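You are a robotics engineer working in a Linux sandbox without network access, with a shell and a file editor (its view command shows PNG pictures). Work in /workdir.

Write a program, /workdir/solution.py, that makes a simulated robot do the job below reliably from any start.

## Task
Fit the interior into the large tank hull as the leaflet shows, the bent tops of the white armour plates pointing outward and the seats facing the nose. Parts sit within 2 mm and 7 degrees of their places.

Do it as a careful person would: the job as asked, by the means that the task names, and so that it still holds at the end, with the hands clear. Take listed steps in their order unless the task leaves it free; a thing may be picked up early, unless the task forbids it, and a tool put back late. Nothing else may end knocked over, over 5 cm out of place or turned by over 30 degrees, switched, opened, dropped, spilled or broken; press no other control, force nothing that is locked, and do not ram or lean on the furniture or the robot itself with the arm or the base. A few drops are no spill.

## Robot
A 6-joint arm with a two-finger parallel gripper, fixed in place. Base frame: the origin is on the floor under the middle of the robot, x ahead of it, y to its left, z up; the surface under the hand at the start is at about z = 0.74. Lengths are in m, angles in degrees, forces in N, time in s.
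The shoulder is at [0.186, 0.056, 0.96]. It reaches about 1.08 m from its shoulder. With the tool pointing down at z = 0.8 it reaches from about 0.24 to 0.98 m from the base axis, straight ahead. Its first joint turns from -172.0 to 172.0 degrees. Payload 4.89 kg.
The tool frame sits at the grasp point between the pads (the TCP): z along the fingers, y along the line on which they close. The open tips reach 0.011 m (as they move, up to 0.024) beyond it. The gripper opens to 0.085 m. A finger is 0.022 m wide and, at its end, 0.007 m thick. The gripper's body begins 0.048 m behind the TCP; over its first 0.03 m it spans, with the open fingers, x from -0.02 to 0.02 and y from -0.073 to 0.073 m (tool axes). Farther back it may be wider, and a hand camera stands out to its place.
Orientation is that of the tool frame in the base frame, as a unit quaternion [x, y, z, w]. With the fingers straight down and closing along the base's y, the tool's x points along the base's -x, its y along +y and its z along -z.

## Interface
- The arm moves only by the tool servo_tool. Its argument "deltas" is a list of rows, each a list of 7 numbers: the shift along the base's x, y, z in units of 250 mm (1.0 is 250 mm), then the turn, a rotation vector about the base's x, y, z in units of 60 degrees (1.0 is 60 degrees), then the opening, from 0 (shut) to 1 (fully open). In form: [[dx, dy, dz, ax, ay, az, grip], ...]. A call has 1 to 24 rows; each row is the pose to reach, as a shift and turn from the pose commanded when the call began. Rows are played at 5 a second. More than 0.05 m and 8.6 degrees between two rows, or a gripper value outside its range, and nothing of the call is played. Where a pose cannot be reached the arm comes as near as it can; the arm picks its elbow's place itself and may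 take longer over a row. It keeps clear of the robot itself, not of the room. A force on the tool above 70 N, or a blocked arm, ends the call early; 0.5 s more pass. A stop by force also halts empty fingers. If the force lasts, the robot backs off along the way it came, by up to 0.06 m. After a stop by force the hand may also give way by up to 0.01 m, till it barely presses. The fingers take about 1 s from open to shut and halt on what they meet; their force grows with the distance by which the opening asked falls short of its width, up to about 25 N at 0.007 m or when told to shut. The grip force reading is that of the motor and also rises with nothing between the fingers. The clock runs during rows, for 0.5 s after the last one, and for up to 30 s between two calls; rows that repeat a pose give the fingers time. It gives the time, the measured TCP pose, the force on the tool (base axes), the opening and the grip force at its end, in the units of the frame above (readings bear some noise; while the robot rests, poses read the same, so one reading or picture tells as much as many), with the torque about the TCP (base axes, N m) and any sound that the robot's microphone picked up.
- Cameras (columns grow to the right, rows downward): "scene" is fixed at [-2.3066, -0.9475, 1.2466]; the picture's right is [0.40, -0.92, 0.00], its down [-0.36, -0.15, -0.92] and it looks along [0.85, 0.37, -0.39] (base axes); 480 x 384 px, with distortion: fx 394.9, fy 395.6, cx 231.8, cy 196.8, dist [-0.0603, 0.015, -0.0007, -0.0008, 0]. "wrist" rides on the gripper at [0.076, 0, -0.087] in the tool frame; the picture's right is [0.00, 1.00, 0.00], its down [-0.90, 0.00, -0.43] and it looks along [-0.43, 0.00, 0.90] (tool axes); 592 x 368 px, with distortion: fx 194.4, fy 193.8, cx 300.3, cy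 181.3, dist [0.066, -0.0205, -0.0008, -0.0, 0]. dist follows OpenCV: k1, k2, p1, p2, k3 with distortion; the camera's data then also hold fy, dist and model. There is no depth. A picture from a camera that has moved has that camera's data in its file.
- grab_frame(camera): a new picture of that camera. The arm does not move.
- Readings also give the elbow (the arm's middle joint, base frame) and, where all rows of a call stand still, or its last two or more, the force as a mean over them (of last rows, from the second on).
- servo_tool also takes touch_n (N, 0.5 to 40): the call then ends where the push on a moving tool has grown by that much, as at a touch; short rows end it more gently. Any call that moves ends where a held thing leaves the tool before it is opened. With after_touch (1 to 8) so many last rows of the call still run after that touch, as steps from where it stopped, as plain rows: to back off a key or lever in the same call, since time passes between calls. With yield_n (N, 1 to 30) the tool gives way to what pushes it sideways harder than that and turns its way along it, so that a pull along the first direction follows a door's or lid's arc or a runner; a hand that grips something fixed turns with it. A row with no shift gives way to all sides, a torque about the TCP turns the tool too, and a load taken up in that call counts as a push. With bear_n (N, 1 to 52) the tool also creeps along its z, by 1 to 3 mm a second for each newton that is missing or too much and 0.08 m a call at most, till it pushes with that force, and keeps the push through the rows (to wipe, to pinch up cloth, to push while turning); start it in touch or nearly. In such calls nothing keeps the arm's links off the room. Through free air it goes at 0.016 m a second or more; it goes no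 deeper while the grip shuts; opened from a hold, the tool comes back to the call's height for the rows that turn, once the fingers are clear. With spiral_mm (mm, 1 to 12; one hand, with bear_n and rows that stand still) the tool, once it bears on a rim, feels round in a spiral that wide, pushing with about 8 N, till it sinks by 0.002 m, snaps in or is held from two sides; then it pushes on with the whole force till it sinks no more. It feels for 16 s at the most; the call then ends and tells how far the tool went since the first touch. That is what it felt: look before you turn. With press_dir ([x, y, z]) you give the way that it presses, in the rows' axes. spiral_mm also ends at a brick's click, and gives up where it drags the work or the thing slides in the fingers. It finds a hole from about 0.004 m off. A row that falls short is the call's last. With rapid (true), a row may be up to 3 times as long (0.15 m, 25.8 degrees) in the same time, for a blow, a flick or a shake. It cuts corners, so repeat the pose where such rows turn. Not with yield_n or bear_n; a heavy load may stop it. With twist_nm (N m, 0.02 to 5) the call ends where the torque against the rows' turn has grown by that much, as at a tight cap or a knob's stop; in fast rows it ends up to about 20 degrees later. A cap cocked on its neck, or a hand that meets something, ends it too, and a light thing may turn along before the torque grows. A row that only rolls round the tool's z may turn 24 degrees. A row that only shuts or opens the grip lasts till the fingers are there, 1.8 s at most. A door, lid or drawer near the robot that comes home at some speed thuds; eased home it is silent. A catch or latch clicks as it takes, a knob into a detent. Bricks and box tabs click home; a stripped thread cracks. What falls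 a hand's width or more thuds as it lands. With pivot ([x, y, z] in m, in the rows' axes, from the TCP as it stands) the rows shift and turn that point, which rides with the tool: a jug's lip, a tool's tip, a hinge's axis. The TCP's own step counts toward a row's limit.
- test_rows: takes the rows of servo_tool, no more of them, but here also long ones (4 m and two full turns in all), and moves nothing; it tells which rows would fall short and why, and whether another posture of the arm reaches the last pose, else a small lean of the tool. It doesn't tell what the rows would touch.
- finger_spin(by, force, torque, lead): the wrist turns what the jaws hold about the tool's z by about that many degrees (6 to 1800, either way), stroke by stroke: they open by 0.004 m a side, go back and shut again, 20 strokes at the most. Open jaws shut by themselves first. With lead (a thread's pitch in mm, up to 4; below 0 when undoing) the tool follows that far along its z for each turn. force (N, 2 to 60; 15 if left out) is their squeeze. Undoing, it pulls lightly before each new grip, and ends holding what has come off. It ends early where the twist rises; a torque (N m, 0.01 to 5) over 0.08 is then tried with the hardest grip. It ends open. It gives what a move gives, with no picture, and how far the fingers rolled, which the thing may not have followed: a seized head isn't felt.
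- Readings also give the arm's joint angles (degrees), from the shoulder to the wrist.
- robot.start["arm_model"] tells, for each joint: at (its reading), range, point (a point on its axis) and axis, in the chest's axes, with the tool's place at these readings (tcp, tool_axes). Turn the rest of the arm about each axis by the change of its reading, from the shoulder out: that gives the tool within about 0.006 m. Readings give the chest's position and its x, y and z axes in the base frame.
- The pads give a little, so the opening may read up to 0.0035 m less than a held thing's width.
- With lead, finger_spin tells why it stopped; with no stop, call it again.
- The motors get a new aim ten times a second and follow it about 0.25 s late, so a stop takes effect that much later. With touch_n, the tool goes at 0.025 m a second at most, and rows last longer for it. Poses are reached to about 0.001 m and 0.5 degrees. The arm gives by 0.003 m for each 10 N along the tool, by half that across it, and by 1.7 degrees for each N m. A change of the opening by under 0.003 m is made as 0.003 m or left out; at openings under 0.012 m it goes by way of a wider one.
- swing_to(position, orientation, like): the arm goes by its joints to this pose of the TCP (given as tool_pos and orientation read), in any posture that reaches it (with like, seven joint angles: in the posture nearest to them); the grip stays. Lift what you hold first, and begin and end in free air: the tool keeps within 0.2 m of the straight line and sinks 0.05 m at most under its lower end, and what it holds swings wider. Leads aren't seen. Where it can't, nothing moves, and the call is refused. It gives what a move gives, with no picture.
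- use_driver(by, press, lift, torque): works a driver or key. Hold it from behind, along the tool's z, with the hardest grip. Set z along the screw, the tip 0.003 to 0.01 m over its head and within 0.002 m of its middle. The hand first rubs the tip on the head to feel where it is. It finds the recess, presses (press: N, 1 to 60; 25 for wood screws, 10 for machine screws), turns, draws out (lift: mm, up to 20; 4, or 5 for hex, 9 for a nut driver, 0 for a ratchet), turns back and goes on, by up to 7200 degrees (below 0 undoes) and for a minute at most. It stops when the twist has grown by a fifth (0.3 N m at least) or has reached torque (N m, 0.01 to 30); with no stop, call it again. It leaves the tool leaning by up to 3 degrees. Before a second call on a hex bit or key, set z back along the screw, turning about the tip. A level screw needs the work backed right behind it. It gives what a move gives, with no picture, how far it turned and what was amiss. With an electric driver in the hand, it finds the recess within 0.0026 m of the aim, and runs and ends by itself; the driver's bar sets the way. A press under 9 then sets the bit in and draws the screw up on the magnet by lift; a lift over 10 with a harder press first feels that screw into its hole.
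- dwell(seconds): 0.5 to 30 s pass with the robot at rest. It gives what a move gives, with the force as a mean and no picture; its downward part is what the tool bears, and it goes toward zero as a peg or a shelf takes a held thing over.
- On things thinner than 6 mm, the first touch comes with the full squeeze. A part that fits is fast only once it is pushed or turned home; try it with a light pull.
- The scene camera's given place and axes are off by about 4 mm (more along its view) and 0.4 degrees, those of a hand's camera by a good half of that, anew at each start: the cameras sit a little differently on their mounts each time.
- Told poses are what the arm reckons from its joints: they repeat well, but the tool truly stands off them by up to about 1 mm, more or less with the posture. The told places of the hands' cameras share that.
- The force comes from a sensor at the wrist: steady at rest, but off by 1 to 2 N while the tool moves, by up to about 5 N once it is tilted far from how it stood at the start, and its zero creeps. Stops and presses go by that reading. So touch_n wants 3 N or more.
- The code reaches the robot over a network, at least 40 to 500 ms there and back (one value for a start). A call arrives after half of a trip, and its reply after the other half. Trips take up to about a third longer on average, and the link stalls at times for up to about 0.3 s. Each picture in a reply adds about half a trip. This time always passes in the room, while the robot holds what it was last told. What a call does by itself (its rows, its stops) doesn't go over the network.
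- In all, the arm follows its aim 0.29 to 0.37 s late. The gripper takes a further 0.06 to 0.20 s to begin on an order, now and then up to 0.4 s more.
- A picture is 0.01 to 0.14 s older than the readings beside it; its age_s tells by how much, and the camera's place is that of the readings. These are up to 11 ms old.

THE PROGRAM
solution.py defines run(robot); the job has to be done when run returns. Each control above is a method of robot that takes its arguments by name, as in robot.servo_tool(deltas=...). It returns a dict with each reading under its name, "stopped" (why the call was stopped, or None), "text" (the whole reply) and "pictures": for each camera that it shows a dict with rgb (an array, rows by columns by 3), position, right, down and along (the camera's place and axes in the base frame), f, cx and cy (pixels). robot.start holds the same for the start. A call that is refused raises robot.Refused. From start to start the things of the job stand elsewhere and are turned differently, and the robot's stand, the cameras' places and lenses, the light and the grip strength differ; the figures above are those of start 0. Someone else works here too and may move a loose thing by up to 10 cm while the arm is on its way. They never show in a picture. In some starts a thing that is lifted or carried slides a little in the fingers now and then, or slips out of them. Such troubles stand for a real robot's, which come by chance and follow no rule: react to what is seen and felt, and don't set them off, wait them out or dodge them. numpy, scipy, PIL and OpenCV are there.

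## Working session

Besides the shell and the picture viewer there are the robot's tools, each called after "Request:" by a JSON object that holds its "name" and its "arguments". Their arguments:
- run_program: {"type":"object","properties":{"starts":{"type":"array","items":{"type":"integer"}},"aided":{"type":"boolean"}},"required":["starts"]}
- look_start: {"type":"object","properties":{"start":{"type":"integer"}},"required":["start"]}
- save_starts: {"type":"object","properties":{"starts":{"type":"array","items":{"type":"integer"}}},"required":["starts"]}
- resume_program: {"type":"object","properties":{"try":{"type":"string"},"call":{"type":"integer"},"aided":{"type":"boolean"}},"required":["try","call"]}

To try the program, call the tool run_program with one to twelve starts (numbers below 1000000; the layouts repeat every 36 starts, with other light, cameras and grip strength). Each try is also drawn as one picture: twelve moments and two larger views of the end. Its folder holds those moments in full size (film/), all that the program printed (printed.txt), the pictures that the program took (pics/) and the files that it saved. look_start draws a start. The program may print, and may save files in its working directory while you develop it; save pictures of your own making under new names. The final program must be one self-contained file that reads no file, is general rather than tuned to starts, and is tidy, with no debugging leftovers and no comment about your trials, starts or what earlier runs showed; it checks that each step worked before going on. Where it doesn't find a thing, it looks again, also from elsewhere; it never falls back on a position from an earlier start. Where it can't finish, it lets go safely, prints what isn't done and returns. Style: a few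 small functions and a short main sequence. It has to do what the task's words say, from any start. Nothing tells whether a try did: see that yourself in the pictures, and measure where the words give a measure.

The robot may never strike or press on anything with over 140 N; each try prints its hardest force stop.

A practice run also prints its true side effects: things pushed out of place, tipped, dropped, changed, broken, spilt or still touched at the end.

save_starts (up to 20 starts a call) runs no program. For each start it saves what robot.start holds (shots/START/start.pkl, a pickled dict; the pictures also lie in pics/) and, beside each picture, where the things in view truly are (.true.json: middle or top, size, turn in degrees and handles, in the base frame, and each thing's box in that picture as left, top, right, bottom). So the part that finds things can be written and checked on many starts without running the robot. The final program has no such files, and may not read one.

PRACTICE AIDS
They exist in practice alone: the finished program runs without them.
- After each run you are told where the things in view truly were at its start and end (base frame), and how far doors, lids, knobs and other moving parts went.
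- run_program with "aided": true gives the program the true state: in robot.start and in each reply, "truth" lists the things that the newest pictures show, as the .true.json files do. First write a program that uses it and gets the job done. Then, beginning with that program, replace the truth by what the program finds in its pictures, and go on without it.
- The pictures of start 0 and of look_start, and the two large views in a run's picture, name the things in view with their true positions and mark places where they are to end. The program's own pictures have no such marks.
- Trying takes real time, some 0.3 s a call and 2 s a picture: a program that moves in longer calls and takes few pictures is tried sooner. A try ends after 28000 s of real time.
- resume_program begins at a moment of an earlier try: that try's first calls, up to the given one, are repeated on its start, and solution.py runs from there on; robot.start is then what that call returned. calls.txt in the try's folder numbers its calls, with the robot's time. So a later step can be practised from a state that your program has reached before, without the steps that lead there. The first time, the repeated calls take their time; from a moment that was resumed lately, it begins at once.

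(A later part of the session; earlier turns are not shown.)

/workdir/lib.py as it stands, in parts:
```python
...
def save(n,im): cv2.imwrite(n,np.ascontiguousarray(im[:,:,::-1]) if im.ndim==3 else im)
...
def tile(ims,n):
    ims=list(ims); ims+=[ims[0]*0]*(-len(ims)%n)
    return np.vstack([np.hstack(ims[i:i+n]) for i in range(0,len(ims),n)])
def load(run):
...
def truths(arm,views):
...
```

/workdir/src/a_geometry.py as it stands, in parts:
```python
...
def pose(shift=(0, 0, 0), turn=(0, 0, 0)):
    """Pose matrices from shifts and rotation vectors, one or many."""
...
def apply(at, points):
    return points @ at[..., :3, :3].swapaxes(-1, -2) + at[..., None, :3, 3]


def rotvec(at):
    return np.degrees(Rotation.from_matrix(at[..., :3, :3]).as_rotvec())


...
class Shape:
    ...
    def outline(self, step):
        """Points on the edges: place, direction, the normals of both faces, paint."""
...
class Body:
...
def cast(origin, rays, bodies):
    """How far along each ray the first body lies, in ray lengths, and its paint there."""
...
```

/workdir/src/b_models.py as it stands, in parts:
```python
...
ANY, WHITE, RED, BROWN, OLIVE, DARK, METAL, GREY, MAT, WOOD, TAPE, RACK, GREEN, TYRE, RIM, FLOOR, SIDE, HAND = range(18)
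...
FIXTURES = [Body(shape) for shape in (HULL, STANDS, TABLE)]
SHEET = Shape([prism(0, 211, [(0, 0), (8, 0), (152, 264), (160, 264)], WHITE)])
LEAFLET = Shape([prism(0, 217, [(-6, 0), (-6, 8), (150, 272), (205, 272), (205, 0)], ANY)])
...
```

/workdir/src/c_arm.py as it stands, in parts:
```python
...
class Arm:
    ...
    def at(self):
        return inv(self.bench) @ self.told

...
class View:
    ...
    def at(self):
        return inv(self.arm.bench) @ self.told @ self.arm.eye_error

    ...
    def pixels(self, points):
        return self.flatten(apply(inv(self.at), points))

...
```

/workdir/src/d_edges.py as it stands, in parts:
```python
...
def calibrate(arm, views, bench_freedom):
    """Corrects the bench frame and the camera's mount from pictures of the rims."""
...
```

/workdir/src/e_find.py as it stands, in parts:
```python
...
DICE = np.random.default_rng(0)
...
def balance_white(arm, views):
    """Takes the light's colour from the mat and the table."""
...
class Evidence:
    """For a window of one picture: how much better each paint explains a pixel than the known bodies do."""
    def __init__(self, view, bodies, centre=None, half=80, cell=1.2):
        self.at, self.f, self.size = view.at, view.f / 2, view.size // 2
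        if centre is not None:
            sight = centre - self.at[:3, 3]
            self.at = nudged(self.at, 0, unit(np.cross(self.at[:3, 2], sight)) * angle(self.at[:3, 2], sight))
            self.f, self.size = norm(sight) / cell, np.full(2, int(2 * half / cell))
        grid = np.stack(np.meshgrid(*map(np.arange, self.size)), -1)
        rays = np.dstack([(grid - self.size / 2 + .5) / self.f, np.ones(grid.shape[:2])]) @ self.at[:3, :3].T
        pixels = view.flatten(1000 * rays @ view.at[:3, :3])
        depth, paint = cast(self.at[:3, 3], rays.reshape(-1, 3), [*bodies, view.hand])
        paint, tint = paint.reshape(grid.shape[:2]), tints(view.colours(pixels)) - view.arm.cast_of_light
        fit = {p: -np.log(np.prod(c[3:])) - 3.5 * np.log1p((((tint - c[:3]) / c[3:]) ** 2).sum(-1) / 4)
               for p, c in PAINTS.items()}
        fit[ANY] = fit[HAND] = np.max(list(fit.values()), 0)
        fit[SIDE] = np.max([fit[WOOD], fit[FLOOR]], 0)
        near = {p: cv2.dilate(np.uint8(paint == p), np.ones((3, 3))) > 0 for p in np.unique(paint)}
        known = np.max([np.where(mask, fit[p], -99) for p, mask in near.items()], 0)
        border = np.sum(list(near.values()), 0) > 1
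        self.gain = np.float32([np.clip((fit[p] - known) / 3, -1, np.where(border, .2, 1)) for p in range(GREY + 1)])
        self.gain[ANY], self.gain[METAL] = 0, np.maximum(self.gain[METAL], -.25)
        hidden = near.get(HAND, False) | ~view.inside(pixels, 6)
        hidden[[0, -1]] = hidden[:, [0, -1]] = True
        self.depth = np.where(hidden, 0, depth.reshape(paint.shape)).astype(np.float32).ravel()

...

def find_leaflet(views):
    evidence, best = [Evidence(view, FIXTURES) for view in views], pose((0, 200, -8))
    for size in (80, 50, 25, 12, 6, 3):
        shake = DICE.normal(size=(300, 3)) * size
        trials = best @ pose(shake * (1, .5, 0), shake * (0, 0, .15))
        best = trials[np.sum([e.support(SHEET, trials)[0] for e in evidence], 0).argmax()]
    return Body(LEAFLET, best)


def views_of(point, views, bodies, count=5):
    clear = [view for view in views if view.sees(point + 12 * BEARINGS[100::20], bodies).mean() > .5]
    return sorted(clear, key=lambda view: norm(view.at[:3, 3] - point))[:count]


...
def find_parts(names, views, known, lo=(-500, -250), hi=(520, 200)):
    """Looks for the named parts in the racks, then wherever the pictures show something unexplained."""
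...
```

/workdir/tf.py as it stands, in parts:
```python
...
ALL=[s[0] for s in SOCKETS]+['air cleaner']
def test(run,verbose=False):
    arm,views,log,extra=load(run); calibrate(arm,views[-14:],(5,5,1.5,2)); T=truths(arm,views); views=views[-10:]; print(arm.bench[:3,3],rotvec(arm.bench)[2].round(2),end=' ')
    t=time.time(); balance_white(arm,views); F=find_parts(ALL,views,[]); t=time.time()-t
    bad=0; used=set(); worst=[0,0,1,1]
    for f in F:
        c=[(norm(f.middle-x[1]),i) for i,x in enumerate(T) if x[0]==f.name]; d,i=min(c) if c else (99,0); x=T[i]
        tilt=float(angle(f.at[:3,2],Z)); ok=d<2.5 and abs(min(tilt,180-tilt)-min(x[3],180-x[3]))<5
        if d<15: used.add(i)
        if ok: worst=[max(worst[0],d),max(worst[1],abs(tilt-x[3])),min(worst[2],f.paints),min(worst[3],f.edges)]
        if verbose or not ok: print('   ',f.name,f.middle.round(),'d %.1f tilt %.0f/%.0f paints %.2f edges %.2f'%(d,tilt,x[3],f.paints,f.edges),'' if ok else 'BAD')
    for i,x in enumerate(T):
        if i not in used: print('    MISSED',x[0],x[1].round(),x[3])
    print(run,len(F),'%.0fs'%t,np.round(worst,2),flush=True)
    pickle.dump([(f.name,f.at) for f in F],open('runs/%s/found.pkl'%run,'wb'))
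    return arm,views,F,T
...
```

Request:
{"name": "run_program", "arguments": {"starts": [4,17], "aided": true}}

```text
start 4: the program ran to its end; ended at 140 s after 62 calls; force stops 0; side effects: none; picture: runs/009_start4/film.png
truly, at the start (base frame, m): model gearbox middle [0.73, -0.327, 0.774], turned 141.0 degrees; model engine middle [0.696, -0.223, 0.778], turned 171.0 degrees; fan bulkhead middle [0.707, -0.431, 0.775], turned -135.0 degrees; engine bulkhead middle [0.36, -0.778, 0.775], turned -135.0 degrees; model radiator middle [0.768, -0.365, 0.776], turned -135.0 degrees; floor locker middle [0.186, -0.898, 0.75], turned -49.0 degrees; crew seat middle [0.294, -0.87, 0.77], turned -17.0 degrees; long inner armour plate middle [0.538, -0.34, 0.776], turned 45.0 degrees; medium inner armour plate middle [0.221, -0.671, 0.754], turned -89.0 degrees; short inner armour plate middle [0.471, -0.334, 0.752], turned -122.0 degrees; model radiator middle [0.806, -0.403, 0.776], turned -135.0 degrees; floor locker middle [0.256, -0.974, 0.75], turned -63.0 degrees; crew seat middle [0.346, -0.9, 0.77], turned -80.0 degrees; long inner armour plate middle [0.384, -0.512, 0.776], turned -135.0 degrees; medium inner armour plate middle [0.344, -0.465, 0.752], turned 138.0 degrees; short inner armour plate middle [0.314, -0.603, 0.761], turned 59.0 degrees
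truly, at the end (base frame, m): model gearbox middle [0.73, -0.327, 0.774], turned 141.0 degrees; model engine middle [0.696, -0.223, 0.778], turned 171.0 degrees; round air cleaner middle [0.185, -0.738, 0.754], turned 31.0 degrees; fan bulkhead middle [0.707, -0.431, 0.775], turned -135.0 degrees; engine bulkhead middle [0.36, -0.778, 0.775], turned -135.0 degrees; model radiator middle [0.768, -0.365, 0.776], turned -135.0 degrees; floor locker middle [0.186, -0.898, 0.75], turned -49.0 degrees; crew seat middle [0.294, -0.87, 0.77], turned -17.0 degrees; long inner armour plate middle [0.537, -0.339, 0.775], turned 45.0 degrees; medium inner armour plate middle [0.221, -0.671, 0.754], turned -89.0 degrees; floor locker middle [0.256, -0.974, 0.75], turned -63.0 degrees; crew seat middle [0.346, -0.9, 0.77], turned -80.0 degrees; long inner armour plate middle [0.385, -0.512, 0.775], turned -135.0 degrees; medium inner armour plate middle [0.344, -0.465, 0.752], turned 138.0 degrees; large tank hull middle [0.517, -0.587, 0.783], turned -135.0 degrees; hull project board middle [0.484, -0.555, 0.75], turned -135.0 degrees
ts allow a turn about the tool's z of: [270.0, -70.0] | chest position: [0.0001, 0.0, 0.9601] | chest axes: [[1.0, 0.0, 0.0], [0.0, 1.
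above [-0.08  0.24  8.43] 0.0
0 90 0 False [-0.36  0.24 -0.47] [0.  0.6 0.7] time_s: 103.8 | tool_pos: [0.5565, -0.5463, 0.7998] | orientation: [0.923, -0.385, -0.002, -0.001] | force: [0.0, 1.0, 1.0] | torque: [-0.17, -0.03, 0.01] | opening: 0.0 | grip_force: 35.6 | joint angles: [-58.2, 45.1, 0.0, 78.6, 123.4, 90.0, 167.2] | elbow: [0.2252, -0.2519, 1.2601] | joints allow a turn about the tool's z of: [0.0, -340.0] | chest position: [0.0001, 0.0, 0.9601] | chest axes: [[1.0, 0.0, 0.0], [0.0, 
above [-0.    0.59  7.87] 12.9
13 180 0 False [-0.5  -0.04 -0.33] [ 0.4 -0.3  0.7] time_s: 113.1 | tool_pos: [0.6165, -0.4859, 0.8002] | orientation: [0.924, 0.383, 0.0, 0.001] | force: [0.6, 0.1, 1.4] | torque: [-0.03, 0.08, 0.01] | opening: 0.0129 | grip_force: 0.1 | joint angles: [-51.6, 45.0, 0.0, 78.9, 124.0, 90.0, 83.3] | elbow: [0.2521, -0.2309, 1.2599] | joints allow a turn about the tool's z of: [90.0, -250.0] | chest position: [0.0001, 0.0, 0.9601] | chest axes: [[1.0, 0.0, 0.0], [0.0, 1.0,
above [ 1.08  0.49 11.47] 13.299999999999999
13 0 0 False [-0.2   0.91 10.07] [ 2.3  3.1 -4. ] time_s: 123.6 | tool_pos: [0.3815, -0.7364, 0.7816] | orientation: [-0.383, 0.924, 0.0, -0.001] | force: [-0.3, 2.2, 4.5] | torque: [0.04, 0.0, 0.01] | opening: 0.0133 | grip_force: 1.0 | joint angles: [-76.0, 54.5, 0.0, 63.4, 118.0, 90.1, -121.1] | elbow: [0.1511, -0.3339, 1.2069] | joints allow a turn about the tool's z of: [290.0, -50.0] | chest position: [0.0, 0.0001, 0.9601] | chest axes: [[1.0, 0.0, 0.0001], [0.0
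above [ 0.19 -0.04  8.55] 40.2
40 90 -45 False [-0.16  0.31  0.75] [ 0.3 -0.4  0.7] time_s: 138.7 | tool_pos: [0.2467, -0.7855, 0.7716] | orientation: [0.854, -0.354, 0.351, 0.146] | force: [-1.0, 0.8, 2.0] | torque: [-0.15, 0.01, 0.02] | opening: 0.0402 | grip_force: 0.2 | joint angles: [-95.9, 53.9, 0.0, 90.8, 176.7, 56.9, 138.9] | elbow: [0.0321, -0.342, 1.211] | joints allow a turn about the tool's z of: [30.0, -310.0] | chest position: [0.0001, 0.0, 0.9601] | chest axes: [[1.0, 0.0, 0.0], [0.0, 1
servo_tool [4.7, 3.8, 3.6, 3.0, 4.5, 3.2, 5.3, 2.2, 2.3, 5.4, 2.0, 5.0, 3.2, 1.8, 1.6, 1.9, 2.2, 4.8, 1.6, 5.9, 2.1, 5.6, 2.5, 1.9, 1.4, 3.8, 3.0, 5.2, 2.8, 1.4, 3.4, 2.5, 2.7, 1.7, 2.8, 2.0, 4.9, 2.8, 3.9, 2.7, 4.8, 2.7, 0.9, 2.2, 4.1]
grab_frame [2.6, 1.2, 1.2, 1.9, 1.3, 1.9, 1.4, 1.3, 1.8, 1.3, 1.0, 1.2, 1.0, 1.5, 1.5, 1.7, 1.2]

start 17: the program ran to its end; ended at 163 s after 63 calls; force stops 0; side effects: none; picture: runs/009_start17/film.png
truly, at the start (base frame, m): model gearbox middle [0.632, -0.101, 0.77], turned -135.0 degrees; model engine middle [0.753, -0.2, 0.778], turned -153.0 degrees; fan bulkhead middle [0.707, -0.361, 0.775], turned -135.0 degrees; engine bulkhead middle [0.36, -0.707, 0.775], turned -135.0 degrees; model radiator middle [0.768, -0.294, 0.776], turned -135.0 degrees; floor locker middle [0.244, -0.866, 0.75], turned -139.0 degrees; crew seat middle [0.257, -0.789, 0.77], turned 16.0 degrees; long inner armour plate middle [0.538, -0.269, 0.776], turned 45.0 degrees; medium inner armour plate middle [0.401, -0.375, 0.754], turned -46.0 degrees; short inner armour plate middle [0.658, -0.566, 0.746], turned 29.0 degrees; model radiator middle [0.806, -0.333, 0.776], turned -135.0 degrees; floor locker middle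 [0.353, -0.797, 0.758], turned -160.0 degrees; crew seat middle [0.179, -0.728, 0.77], turned -113.0 degrees; long inner armour plate middle [0.384, -0.441, 0.776], turned -135.0 degrees; medium inner armour plate middle [0.351, -0.423, 0.754], turned -44.0 degrees; short inner armour plate middle [0.354, -0.483, 0.757], turned 47.0 degrees
truly, at the end (base frame, m): model gearbox middle [0.632, -0.101, 0.77], turned -135.0 degrees; model engine middle [0.753, -0.2, 0.778], turned -153.0 degrees; engine bulkhead middle [0.36, -0.707, 0.775], turned -135.0 degrees; floor locker middle [0.244, -0.866, 0.75], turned -139.0 degrees; crew seat middle [0.257, -0.789, 0.77], turned 16.0 degrees; long inner armour plate middle [0.538, -0.269, 0.776], turned 45.0 degrees; medium inner armour plate middle [0.401, -0.375, 0.754], turned -46.0 degrees; short inner armour plate middle [0.658, -0.566, 0.746], turned 29.0 degrees; floor locker middle [0.353, -0.797, 0.758], turned -160.0 degrees; crew seat middle [0.178, -0.728, 0.77], turned -113.0 degrees; long inner armour plate middle [0.385, -0.441, 0.776], turned -135.0 degrees; medium inner armour plate middle [0.351, -0.423, 0.754], turned -44.0 degrees; short inner armour plate middle [0.354, -0.483, 0.757], turned 46.0 degrees; large tank hull middle [0.517, -0.516, 0.783], turned -135.0 degrees; hull project board middle [0.484, -0.484, 0.75], turned -135.0 degrees; duster middle [0.084, -1.02, 0.756], its own corners [[-0.002, -1.025, 0.741], [0.02, -0.945, 0.743], [0.158, -1.069, 0.741], [0.081, -1.116, 0.741]], 27% lying open
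2] | joints allow a turn about the tool's z of: [270.0, -70.0] | chest position: [-0.0002, -0.0001, 0.9599] | chest axes: [[1.0, 0.0, 0.0], [0.
above [ 0.27 -0.57  8.64] 0.0
0 90 0 False [ 0.06 -0.36 -0.66] [0.5 0.1 0.2] time_s: 123.3 | tool_pos: [0.5563, -0.4753, 0.8] | orientation: [0.924, -0.382, 0.001, -0.001] | force: [0.4, 0.4, 0.9] | torque: [-0.07, 0.06, -0.01] | opening: 0.0 | grip_force: 26.9 | joint angles: [-55.0, 39.3, 0.0, 89.8, 129.2, 89.9, 169.9] | elbow: [0.2202, -0.2172, 1.289] | joints allow a turn about the tool's z of: [0.0, -340.0] | chest position: [-0.0002, -0.0001, 0.9599] | chest axes: [[1.0, 0.0, 0.0], [0.0, 
above [-0.08 -0.35  6.67] 12.9
13 180 0 False [-0.22  0.08 -0.63] [-0.4 -0.2  0.3] time_s: 133.7 | tool_pos: [0.6169, -0.4153, 0.8003] | orientation: [0.923, 0.385, 0.001, 0.0] | force: [0.1, 0.3, 0.8] | torque: [-0.05, 0.05, 0.0] | opening: 0.0129 | grip_force: 0.1 | joint angles: [-47.9, 40.1, 0.0, 88.1, 128.2, 89.9, 86.8] | elbow: [0.249, -0.1979, 1.2849] | joints allow a turn about the tool's z of: [80.0, -260.0] | chest position: [-0.0002, -0.0001, 0.9599] | chest axes: [[1.0, 0.0, 0.0], [0.0, 1
above [ 1.5   0.3  11.17] 12.9
13 0 0 False [ 0.51  0.44 10.87] [ 2.6  4.3 -3.3] time_s: 146.4 | tool_pos: [0.3812, -0.6657, 0.7828] | orientation: [-0.382, 0.924, -0.001, 0.0] | force: [0.4, 2.0, 5.5] | torque: [0.04, 0.02, -0.01] | opening: 0.0133 | grip_force: 0.8 | joint angles: [-74.7, 46.4, 0.0, 79.2, 125.7, 90.0, -119.7] | elbow: [0.1481, -0.2951, 1.2531] | joints allow a turn about the tool's z of: [290.0, -50.0] | chest position: [-0.0002, -0.0, 0.9599] | chest axes: [[1.0, 0.0, 0.0001], [
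above [ 0.04 -0.39 10.76] 39.9
40 90 -45 False [ 0.68 -0.88 10.96] [-0.8 -1.2 -3.5] time_s: 161.2 | tool_pos: [0.2458, -0.7144, 0.7822] | orientation: [0.855, -0.351, 0.352, 0.149] | force: [-0.7, -2.3, 0.4] | torque: [0.04, -0.07, 0.17] | opening: 0.0399 | grip_force: 0.1 | joint angles: [-96.7, 47.5, 0.0, 104.7, 184.3, 56.4, 137.8] | elbow: [0.0298, -0.3119, 1.247] | joints allow a turn about the tool's z of: [30.0, -310.0] | chest position: [-0.0002, -0.0001, 0.9599] | chest axes: [[1.0, 0.0, 0.0],
servo_tool [4.7, 4.3, 3.5, 3.5, 5.7, 4.1, 4.9, 2.7, 2.9, 5.1, 2.0, 4.5, 3.8, 2.8, 2.3, 2.4, 2.6, 6.5, 2.7, 7.8, 2.8, 5.5, 3.0, 1.0, 1.5, 3.3, 2.7, 4.9, 2.7, 1.8, 4.4, 3.4, 3.3, 1.9, 4.4, 2.4, 3.0, 1.2, 1.4, 4.5, 3.2, 5.1, 4.7, 2.5, 4.5, 2.1]
grab_frame [2.6, 1.9, 1.3, 2.2, 1.6, 2.4, 1.6, 2.2, 1.8, 1.2, 1.4, 1.4, 2.1, 1.5, 1.5, 2.1, 1.5]
```

```bash
cd /workdir; cut -c1-90 runs/009_start4/printed.txt | head -14; python3 - <<'E'
p='tf.py'; s=open(p).read()
s=s.replace("calibrate(arm,views[-14:],(5,5,1.5,2)); T=truths(arm,views); views=views[-10:];","k=10 if run<'009' else 12; calibrate(arm,views[-k-4:],(5,5,1.5,2)); T=truths(arm,views); leaf=find_leaflet(views[-k-4:]) if balance_white(arm,views[-k:]) is None else 0; views=views[-k:]; print(leaf.at[:3,3].round(),rotvec(leaf.at)[2].round(),end=' ');")
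s=s.replace("balance_white(arm,views); F=find_parts(ALL,views,[])","F=find_parts(ALL,views,[leaf])")
open(p,'w').write(s)
E
(python3 tf.py 009_start4 0 1 2 3 5 6 > o1.txt &  python3 tf.py 009_start17 7 8 9 10 11 4 > o2.txt; wait); cat o1.txt o2.txt
```

```text
[ 515.1 -587.4  747. ] [  -0.   -0. -135.]
above [-0.01  0.03  7.43] 0.0
0 0 0 False [ 0.28 -0.4  -0.47] [-0.5 -0.3  0.7] time_s: 81.7 | tool_pos: [0.5556, -0.5463
above [-0.01  0.45  8.19] 40.2
40 0 0 False [ 0.28  0.31 -0.31] [-0.5  0.   0.6] time_s: 89.1 | tool_pos: [0.5561, -0.546
above [-0.08  0.24  8.43] 0.0
0 90 0 False [-0.36  0.24 -0.47] [0.  0.6 0.7] time_s: 103.8 | tool_pos: [0.5565, -0.5463,
above [-0.    0.59  7.87] 12.9
13 180 0 False [-0.5  -0.04 -0.33] [ 0.4 -0.3  0.7] time_s: 113.1 | tool_pos: [0.6165, -0.
above [ 1.08  0.49 11.47] 13.299999999999999
13 0 0 False [-0.2   0.91 10.07] [ 2.3  3.1 -4. ] time_s: 123.6 | tool_pos: [0.3815, -0.73
above [ 0.19 -0.04  8.55] 40.2
40 90 -45 False [-0.16  0.31  0.75] [ 0.3 -0.4  0.7] time_s: 138.7 | tool_pos: [0.2467, -0
servo_tool [4.7, 3.8, 3.6, 3.0, 4.5, 3.2, 5.3, 2.2, 2.3, 5.4, 2.0, 5.0, 3.2, 1.8, 1.6, 1.9
[-176.  378.   -8.] 3.0 [ 515.06 -587.4   747.02] -135.0     short plate [129. 206.   4.] d 338.3 tilt 84/103 paints 0.92 edges 0.76 BAD
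    medium plate [174. 228.  18.] d 388.2 tilt 132/90 paints 0.92 edges 0.65 BAD
    locker [ -4. 215.   6.] d 477.0 tilt 13/0 paints 0.78 edges 0.67 BAD
    seat [115. 237.   8.] d 263.4 tilt 89/0 paints 0.87 edges 0.69 BAD
    MISSED short plate [-148. -210.    5.] 100
    MISSED locker [457.  90.   3.] 0
    MISSED seat [341. 101.  23.] 0
    MISSED medium plate [  34. -208.    5.] 91
009_start4 17 40s [2.48 3.25 0.65 0.65]
[-179.  432.   -8.] 31.0 [ 445.47 -516.4   747.1 ] -135.04     locker [174. 189.   9.] d 225.3 tilt 17/11 paints 0.68 edges 0.68 BAD
    seat [242. 164.  14.] d 173.7 tilt 66/0 paints 0.79 edges 0.63 BAD
    MISSED seat [449. -99.  15.] 0
    MISSED locker [448.  62.   3.] 0
008_start0 17 38s [1.8  3.04 0.66 0.71]
[-10. 454.  -8.] -5.0 [ 410.12 -621.77  747.64] -134.98     short plate [ 328. -169.    6.] d 690.8 tilt 90/90 paints 0.95 edges 0.86 BAD
    seat [  1. 191.   3.] d 435.4 tilt 97/0 paints 0.91 edges 0.66 BAD
    MISSED seat [459.  12.  14.] 0
008_start1 17 39s [1.27 1.02 0.68 0.71]
[-140.  425.   -8.] -4.0 [ 445.98 -445.54  747.39] -135.0     short plate [217. 153.  -3.] d 349.8 tilt 87/90 paints 0.85 edges 0.66 BAD
    locker [158. 191.   6.] d 331.5 tilt 44/0 paints 0.78 edges 0.76 BAD
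    seat [247. 156.  10.] d 253.6 tilt 86/0 paints 0.42 edges 0.51 BAD
    MISSED locker [459. -87.   3.] 0
    MISSED seat [458.   4.  15.] 0
    MISSED short plate [  86. -211.    5.] 100
008_start2 17 52s [1.7  1.35 0.61 0.71]
[-54. 421.  -8.] 4.0 [ 516.24 -516.42  746.81] -134.99 008_start3 17 58s [2.14 1.65 0.36 0.68]
[ -9. 430.  -8.] 0.0 [ 374.71 -658.06  747.14] -135.01     short plate [-235.  167.    4.] d 371.7 tilt 91/90 paints 0.99 edges 0.70 BAD
    MISSED short plate [-340. -189.    7.] 90
008_start5 17 37s [1.83 2.37 0.55 0.65]
[ 19. 435.  -8.] -13.0 [ 480.67 -550.86  746.9 ] -134.97     radiator [-335.   21.   27.] d 2.6 tilt 0/0 paints 0.68 edges 0.70 BAD
    radiator [-335.   75.   26.] d 3.4 tilt 2/0 paints 0.66 edges 0.74 BAD
    medium plate [132. 193.  12.] d 414.7 tilt 73/81 paints 0.99 edges 0.72 BAD
    seat [ 75. 192.   7.] d 443.7 tilt 116/0 paints 0.71 edges 0.47 BAD
    MISSED seat [459. -30.  15.] 0
    MISSED medium plate [ -33. -199.    7.] 94
008_start6 17 79s [2.28 4.9  0.5  0.52]
[-87. 429.  -8.] 4.0 [ 515.59 -516.53  747.44] -134.99     medium plate [ -18. -181.    2.] d 4.7 tilt 81/90 paints 0.82 edges 0.68 BAD
    gearbox [ 46. 203.  11.] d 591.6 tilt 84/16 paints 0.90 edges 0.48 BAD
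    short plate [ 98. 180.   4.] d 169.4 tilt 102/90 paints 0.69 edges 0.64 BAD
    MISSED gearbox [-376. -211.   23.] 16
    MISSED short plate [-66. 136.  -1.] 90
009_start17 17 73s [1.68 0.83 0.59 0.63]
[  7. 426.  -8.] 10.0 [ 444.76 -586.76  747.63] -135.02 008_start7 17 52s [1.55 3.9  0.56 0.63]
[  7. 451.  -8.] 10.0 [ 409.76 -550.55  746.92] -135.0     radiator [-335.   75.   26.] d 2.9 tilt 1/0 paints 0.70 edges 0.70 BAD
    short plate [-56. 191.   5.] d 435.1 tilt 90/90 paints 0.98 edges 0.63 BAD
    short plate [ 56. 171.   6.] d 370.0 tilt 56/90 paints 0.88 edges 0.70 BAD
    seat [ 154. -180.   10.] d 269.7 tilt 138/0 paints 0.91 edges 0.52 BAD
    MISSED seat [440.  97.  15.] 0
    MISSED short plate [ 168. -182.    7.] 90
    MISSED short plate [-254. -210.    5.] 84
008_start8 17 61s [2.48 2.41 0.72 0.6 ]
[-170.  407.   -8.] 14.0 [ 480.58 -551.78  747.55] -135.01     short plate [125. 188.  12.] d 406.4 tilt 100/83 paints 0.95 edges 0.65 BAD
    MISSED short plate [  17. -203.    5.] 83
008_start9 17 45s [1.57 0.78 0.55 0.72]
[-26. 448.  -8.] 1.0 [ 445.87 -515.73  746.99] -135.01     gearbox [ 55. 197.   7.] d 532.0 tilt 86/25 paints 0.76 edges 0.64 BAD
    MISSED gearbox [-287. -210.   25.] 25
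008_start10 17 53s [2.24 1.56 0.63 0.72]
[142. 511.  -8.] -14.0 [ 480.66 -552.    746.87] -135.0 008_start11 17 54s [2.32 1.01 0.56 0.62]
[-250.  425.   -8.] 21.0 [ 515.13 -587.42  747.34] -135.04     medium plate [141. 211.  21.] d 381.2 tilt 31/90 paints 0.99 edges 0.78 BAD
    MISSED medium plate [  35. -208.    5.] 91
008_start4 17 34s [2.01 1.33 0.56 0.71]
```

```bash
cd /workdir; cat > t.py <<'E'
from lib import *
ims=[]
for r in ('009_start4','009_start17'):
    arm,views,log,extra=load(r)
    for v in (views[-7],views[-6],views[-12]):
        im=cv2.resize(v.fine,(592,368),interpolation=cv2.INTER_AREA)
        for y in (200,300,400,500):
            for p in v.pixels(np.array([(x,y,-8.) for x in range(-600,601,50)])): cv2.circle(im,tuple(int(a) for a in np.clip(p,-999,999)),2,(255,0,0),-1)
        ims.append(im)
save('v/a.png',tile(ims,3))
E
python3 t.py
```

```text
(no output)
```

View /workdir/v/a.png

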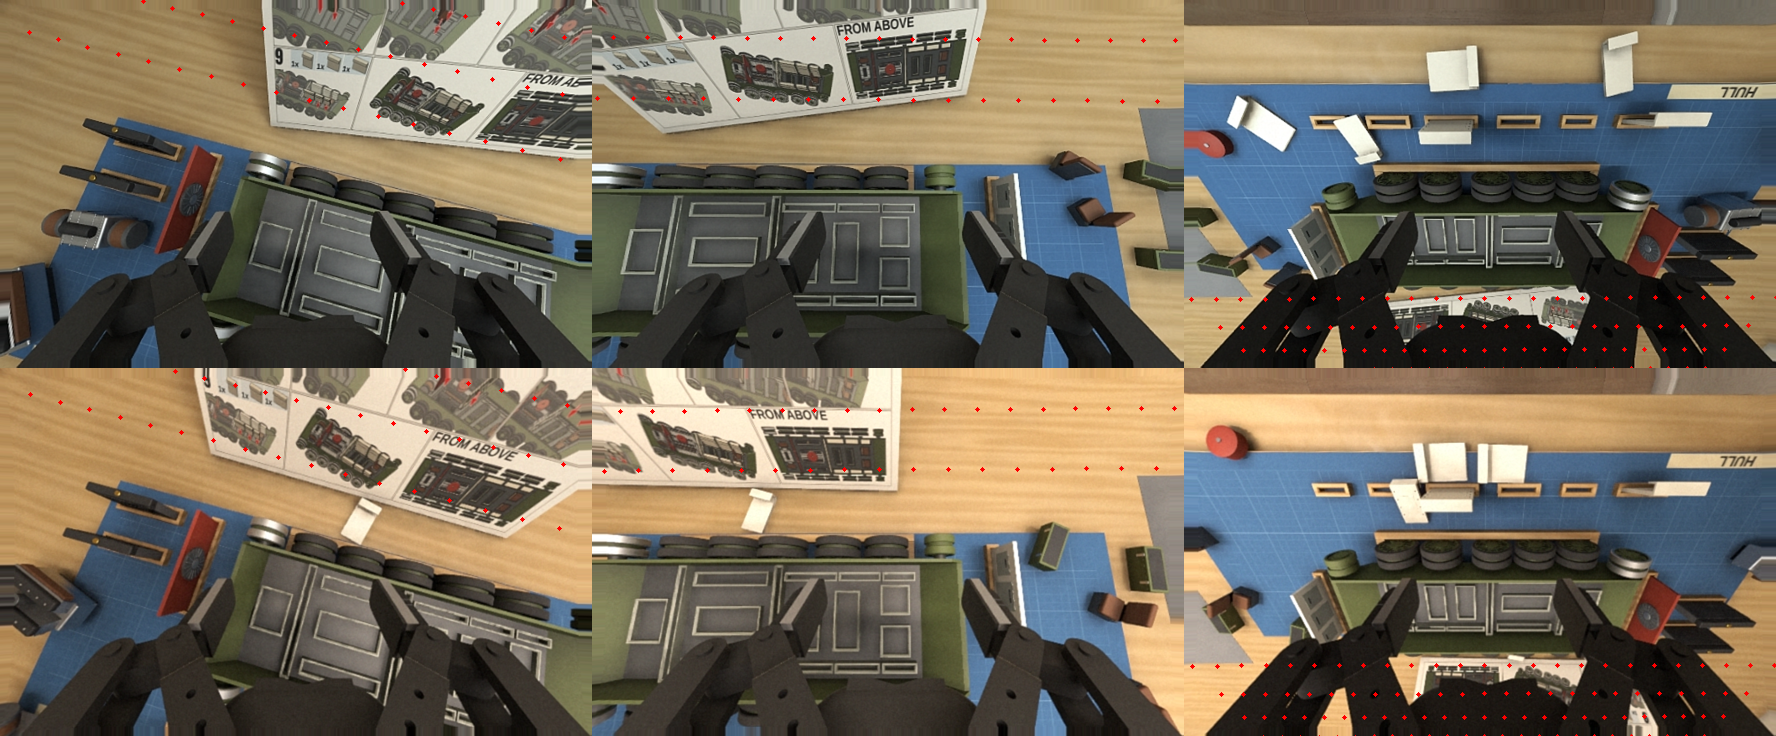

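```bash
cd /workdir; python3 - <<'E'
p='src/e_find.py'; s=open(p).read()
a=s.index('def find_leaflet'); b=s.index('def views_of(')
s=s[:a]+'''def find_leaflet(views):
    evidence, best = [Evidence(view, FIXTURES) for view in views], pose((0, 200, -8))
    samples = [(e.at[:3, 3], e.rays[::7], e.depth[::7], e.gain[WHITE].ravel()[::7]) for e in evidence]
    for size in (80, 50, 25, 12, 6, 3):
        shake = DICE.normal(size=(60, 3)) * size
        best = max([best, *best @ pose(shake * (1, .5, 0), shake * (0, 0, .15))], key=lambda at: sum(
            gain[cast(eye, rays, [Body(SHEET, at)])[0] < depth].sum() for eye, rays, depth, gain in samples))
    return Body(LEAFLET, best)


'''+s[b:]
s=s.replace("""        depth, paint = cast(self.at[:3, 3], rays.reshape(-1, 3), [*bodies, view.hand])
""","""        self.rays = rays.reshape(-1, 3)
        depth, paint = cast(self.at[:3, 3], self.rays, [*bodies, view.hand])
""")
open(p,'w').write(s)
E
cat > t.py <<'E'
from lib import *
ims=[]
for r in ('009_start4','009_start17'):
    arm,views,log,extra=load(r); balance_white(arm,views[-12:]); t=time.time()
    L=find_leaflet(views[-7:-5]); print(L.at[:3,3],rotvec(L.at),time.time()-t)
    for v in (views[-7],views[-6],views[-12]):
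        im=cv2.resize(v.fine,(592,368),interpolation=cv2.INTER_AREA)
        for p in v.pixels(apply(L.at,SHEET.outline(6)[0])): cv2.circle(im,tuple(int(a) for a in np.clip(p,-999,999)),1,(255,0,0),-1)
        ims.append(im[:250] if v is not views[-12] else im[118:])
save('v/a.png',tile(ims,3))
E
python3 t.py
```

```text
[ 15.22 177.48  -8.  ] [0.   0.   8.48] 1.2568809986114502
[-84.6  172.65  -8.  ] [ 0.   0.  -2.1] 1.2152023315429688
```

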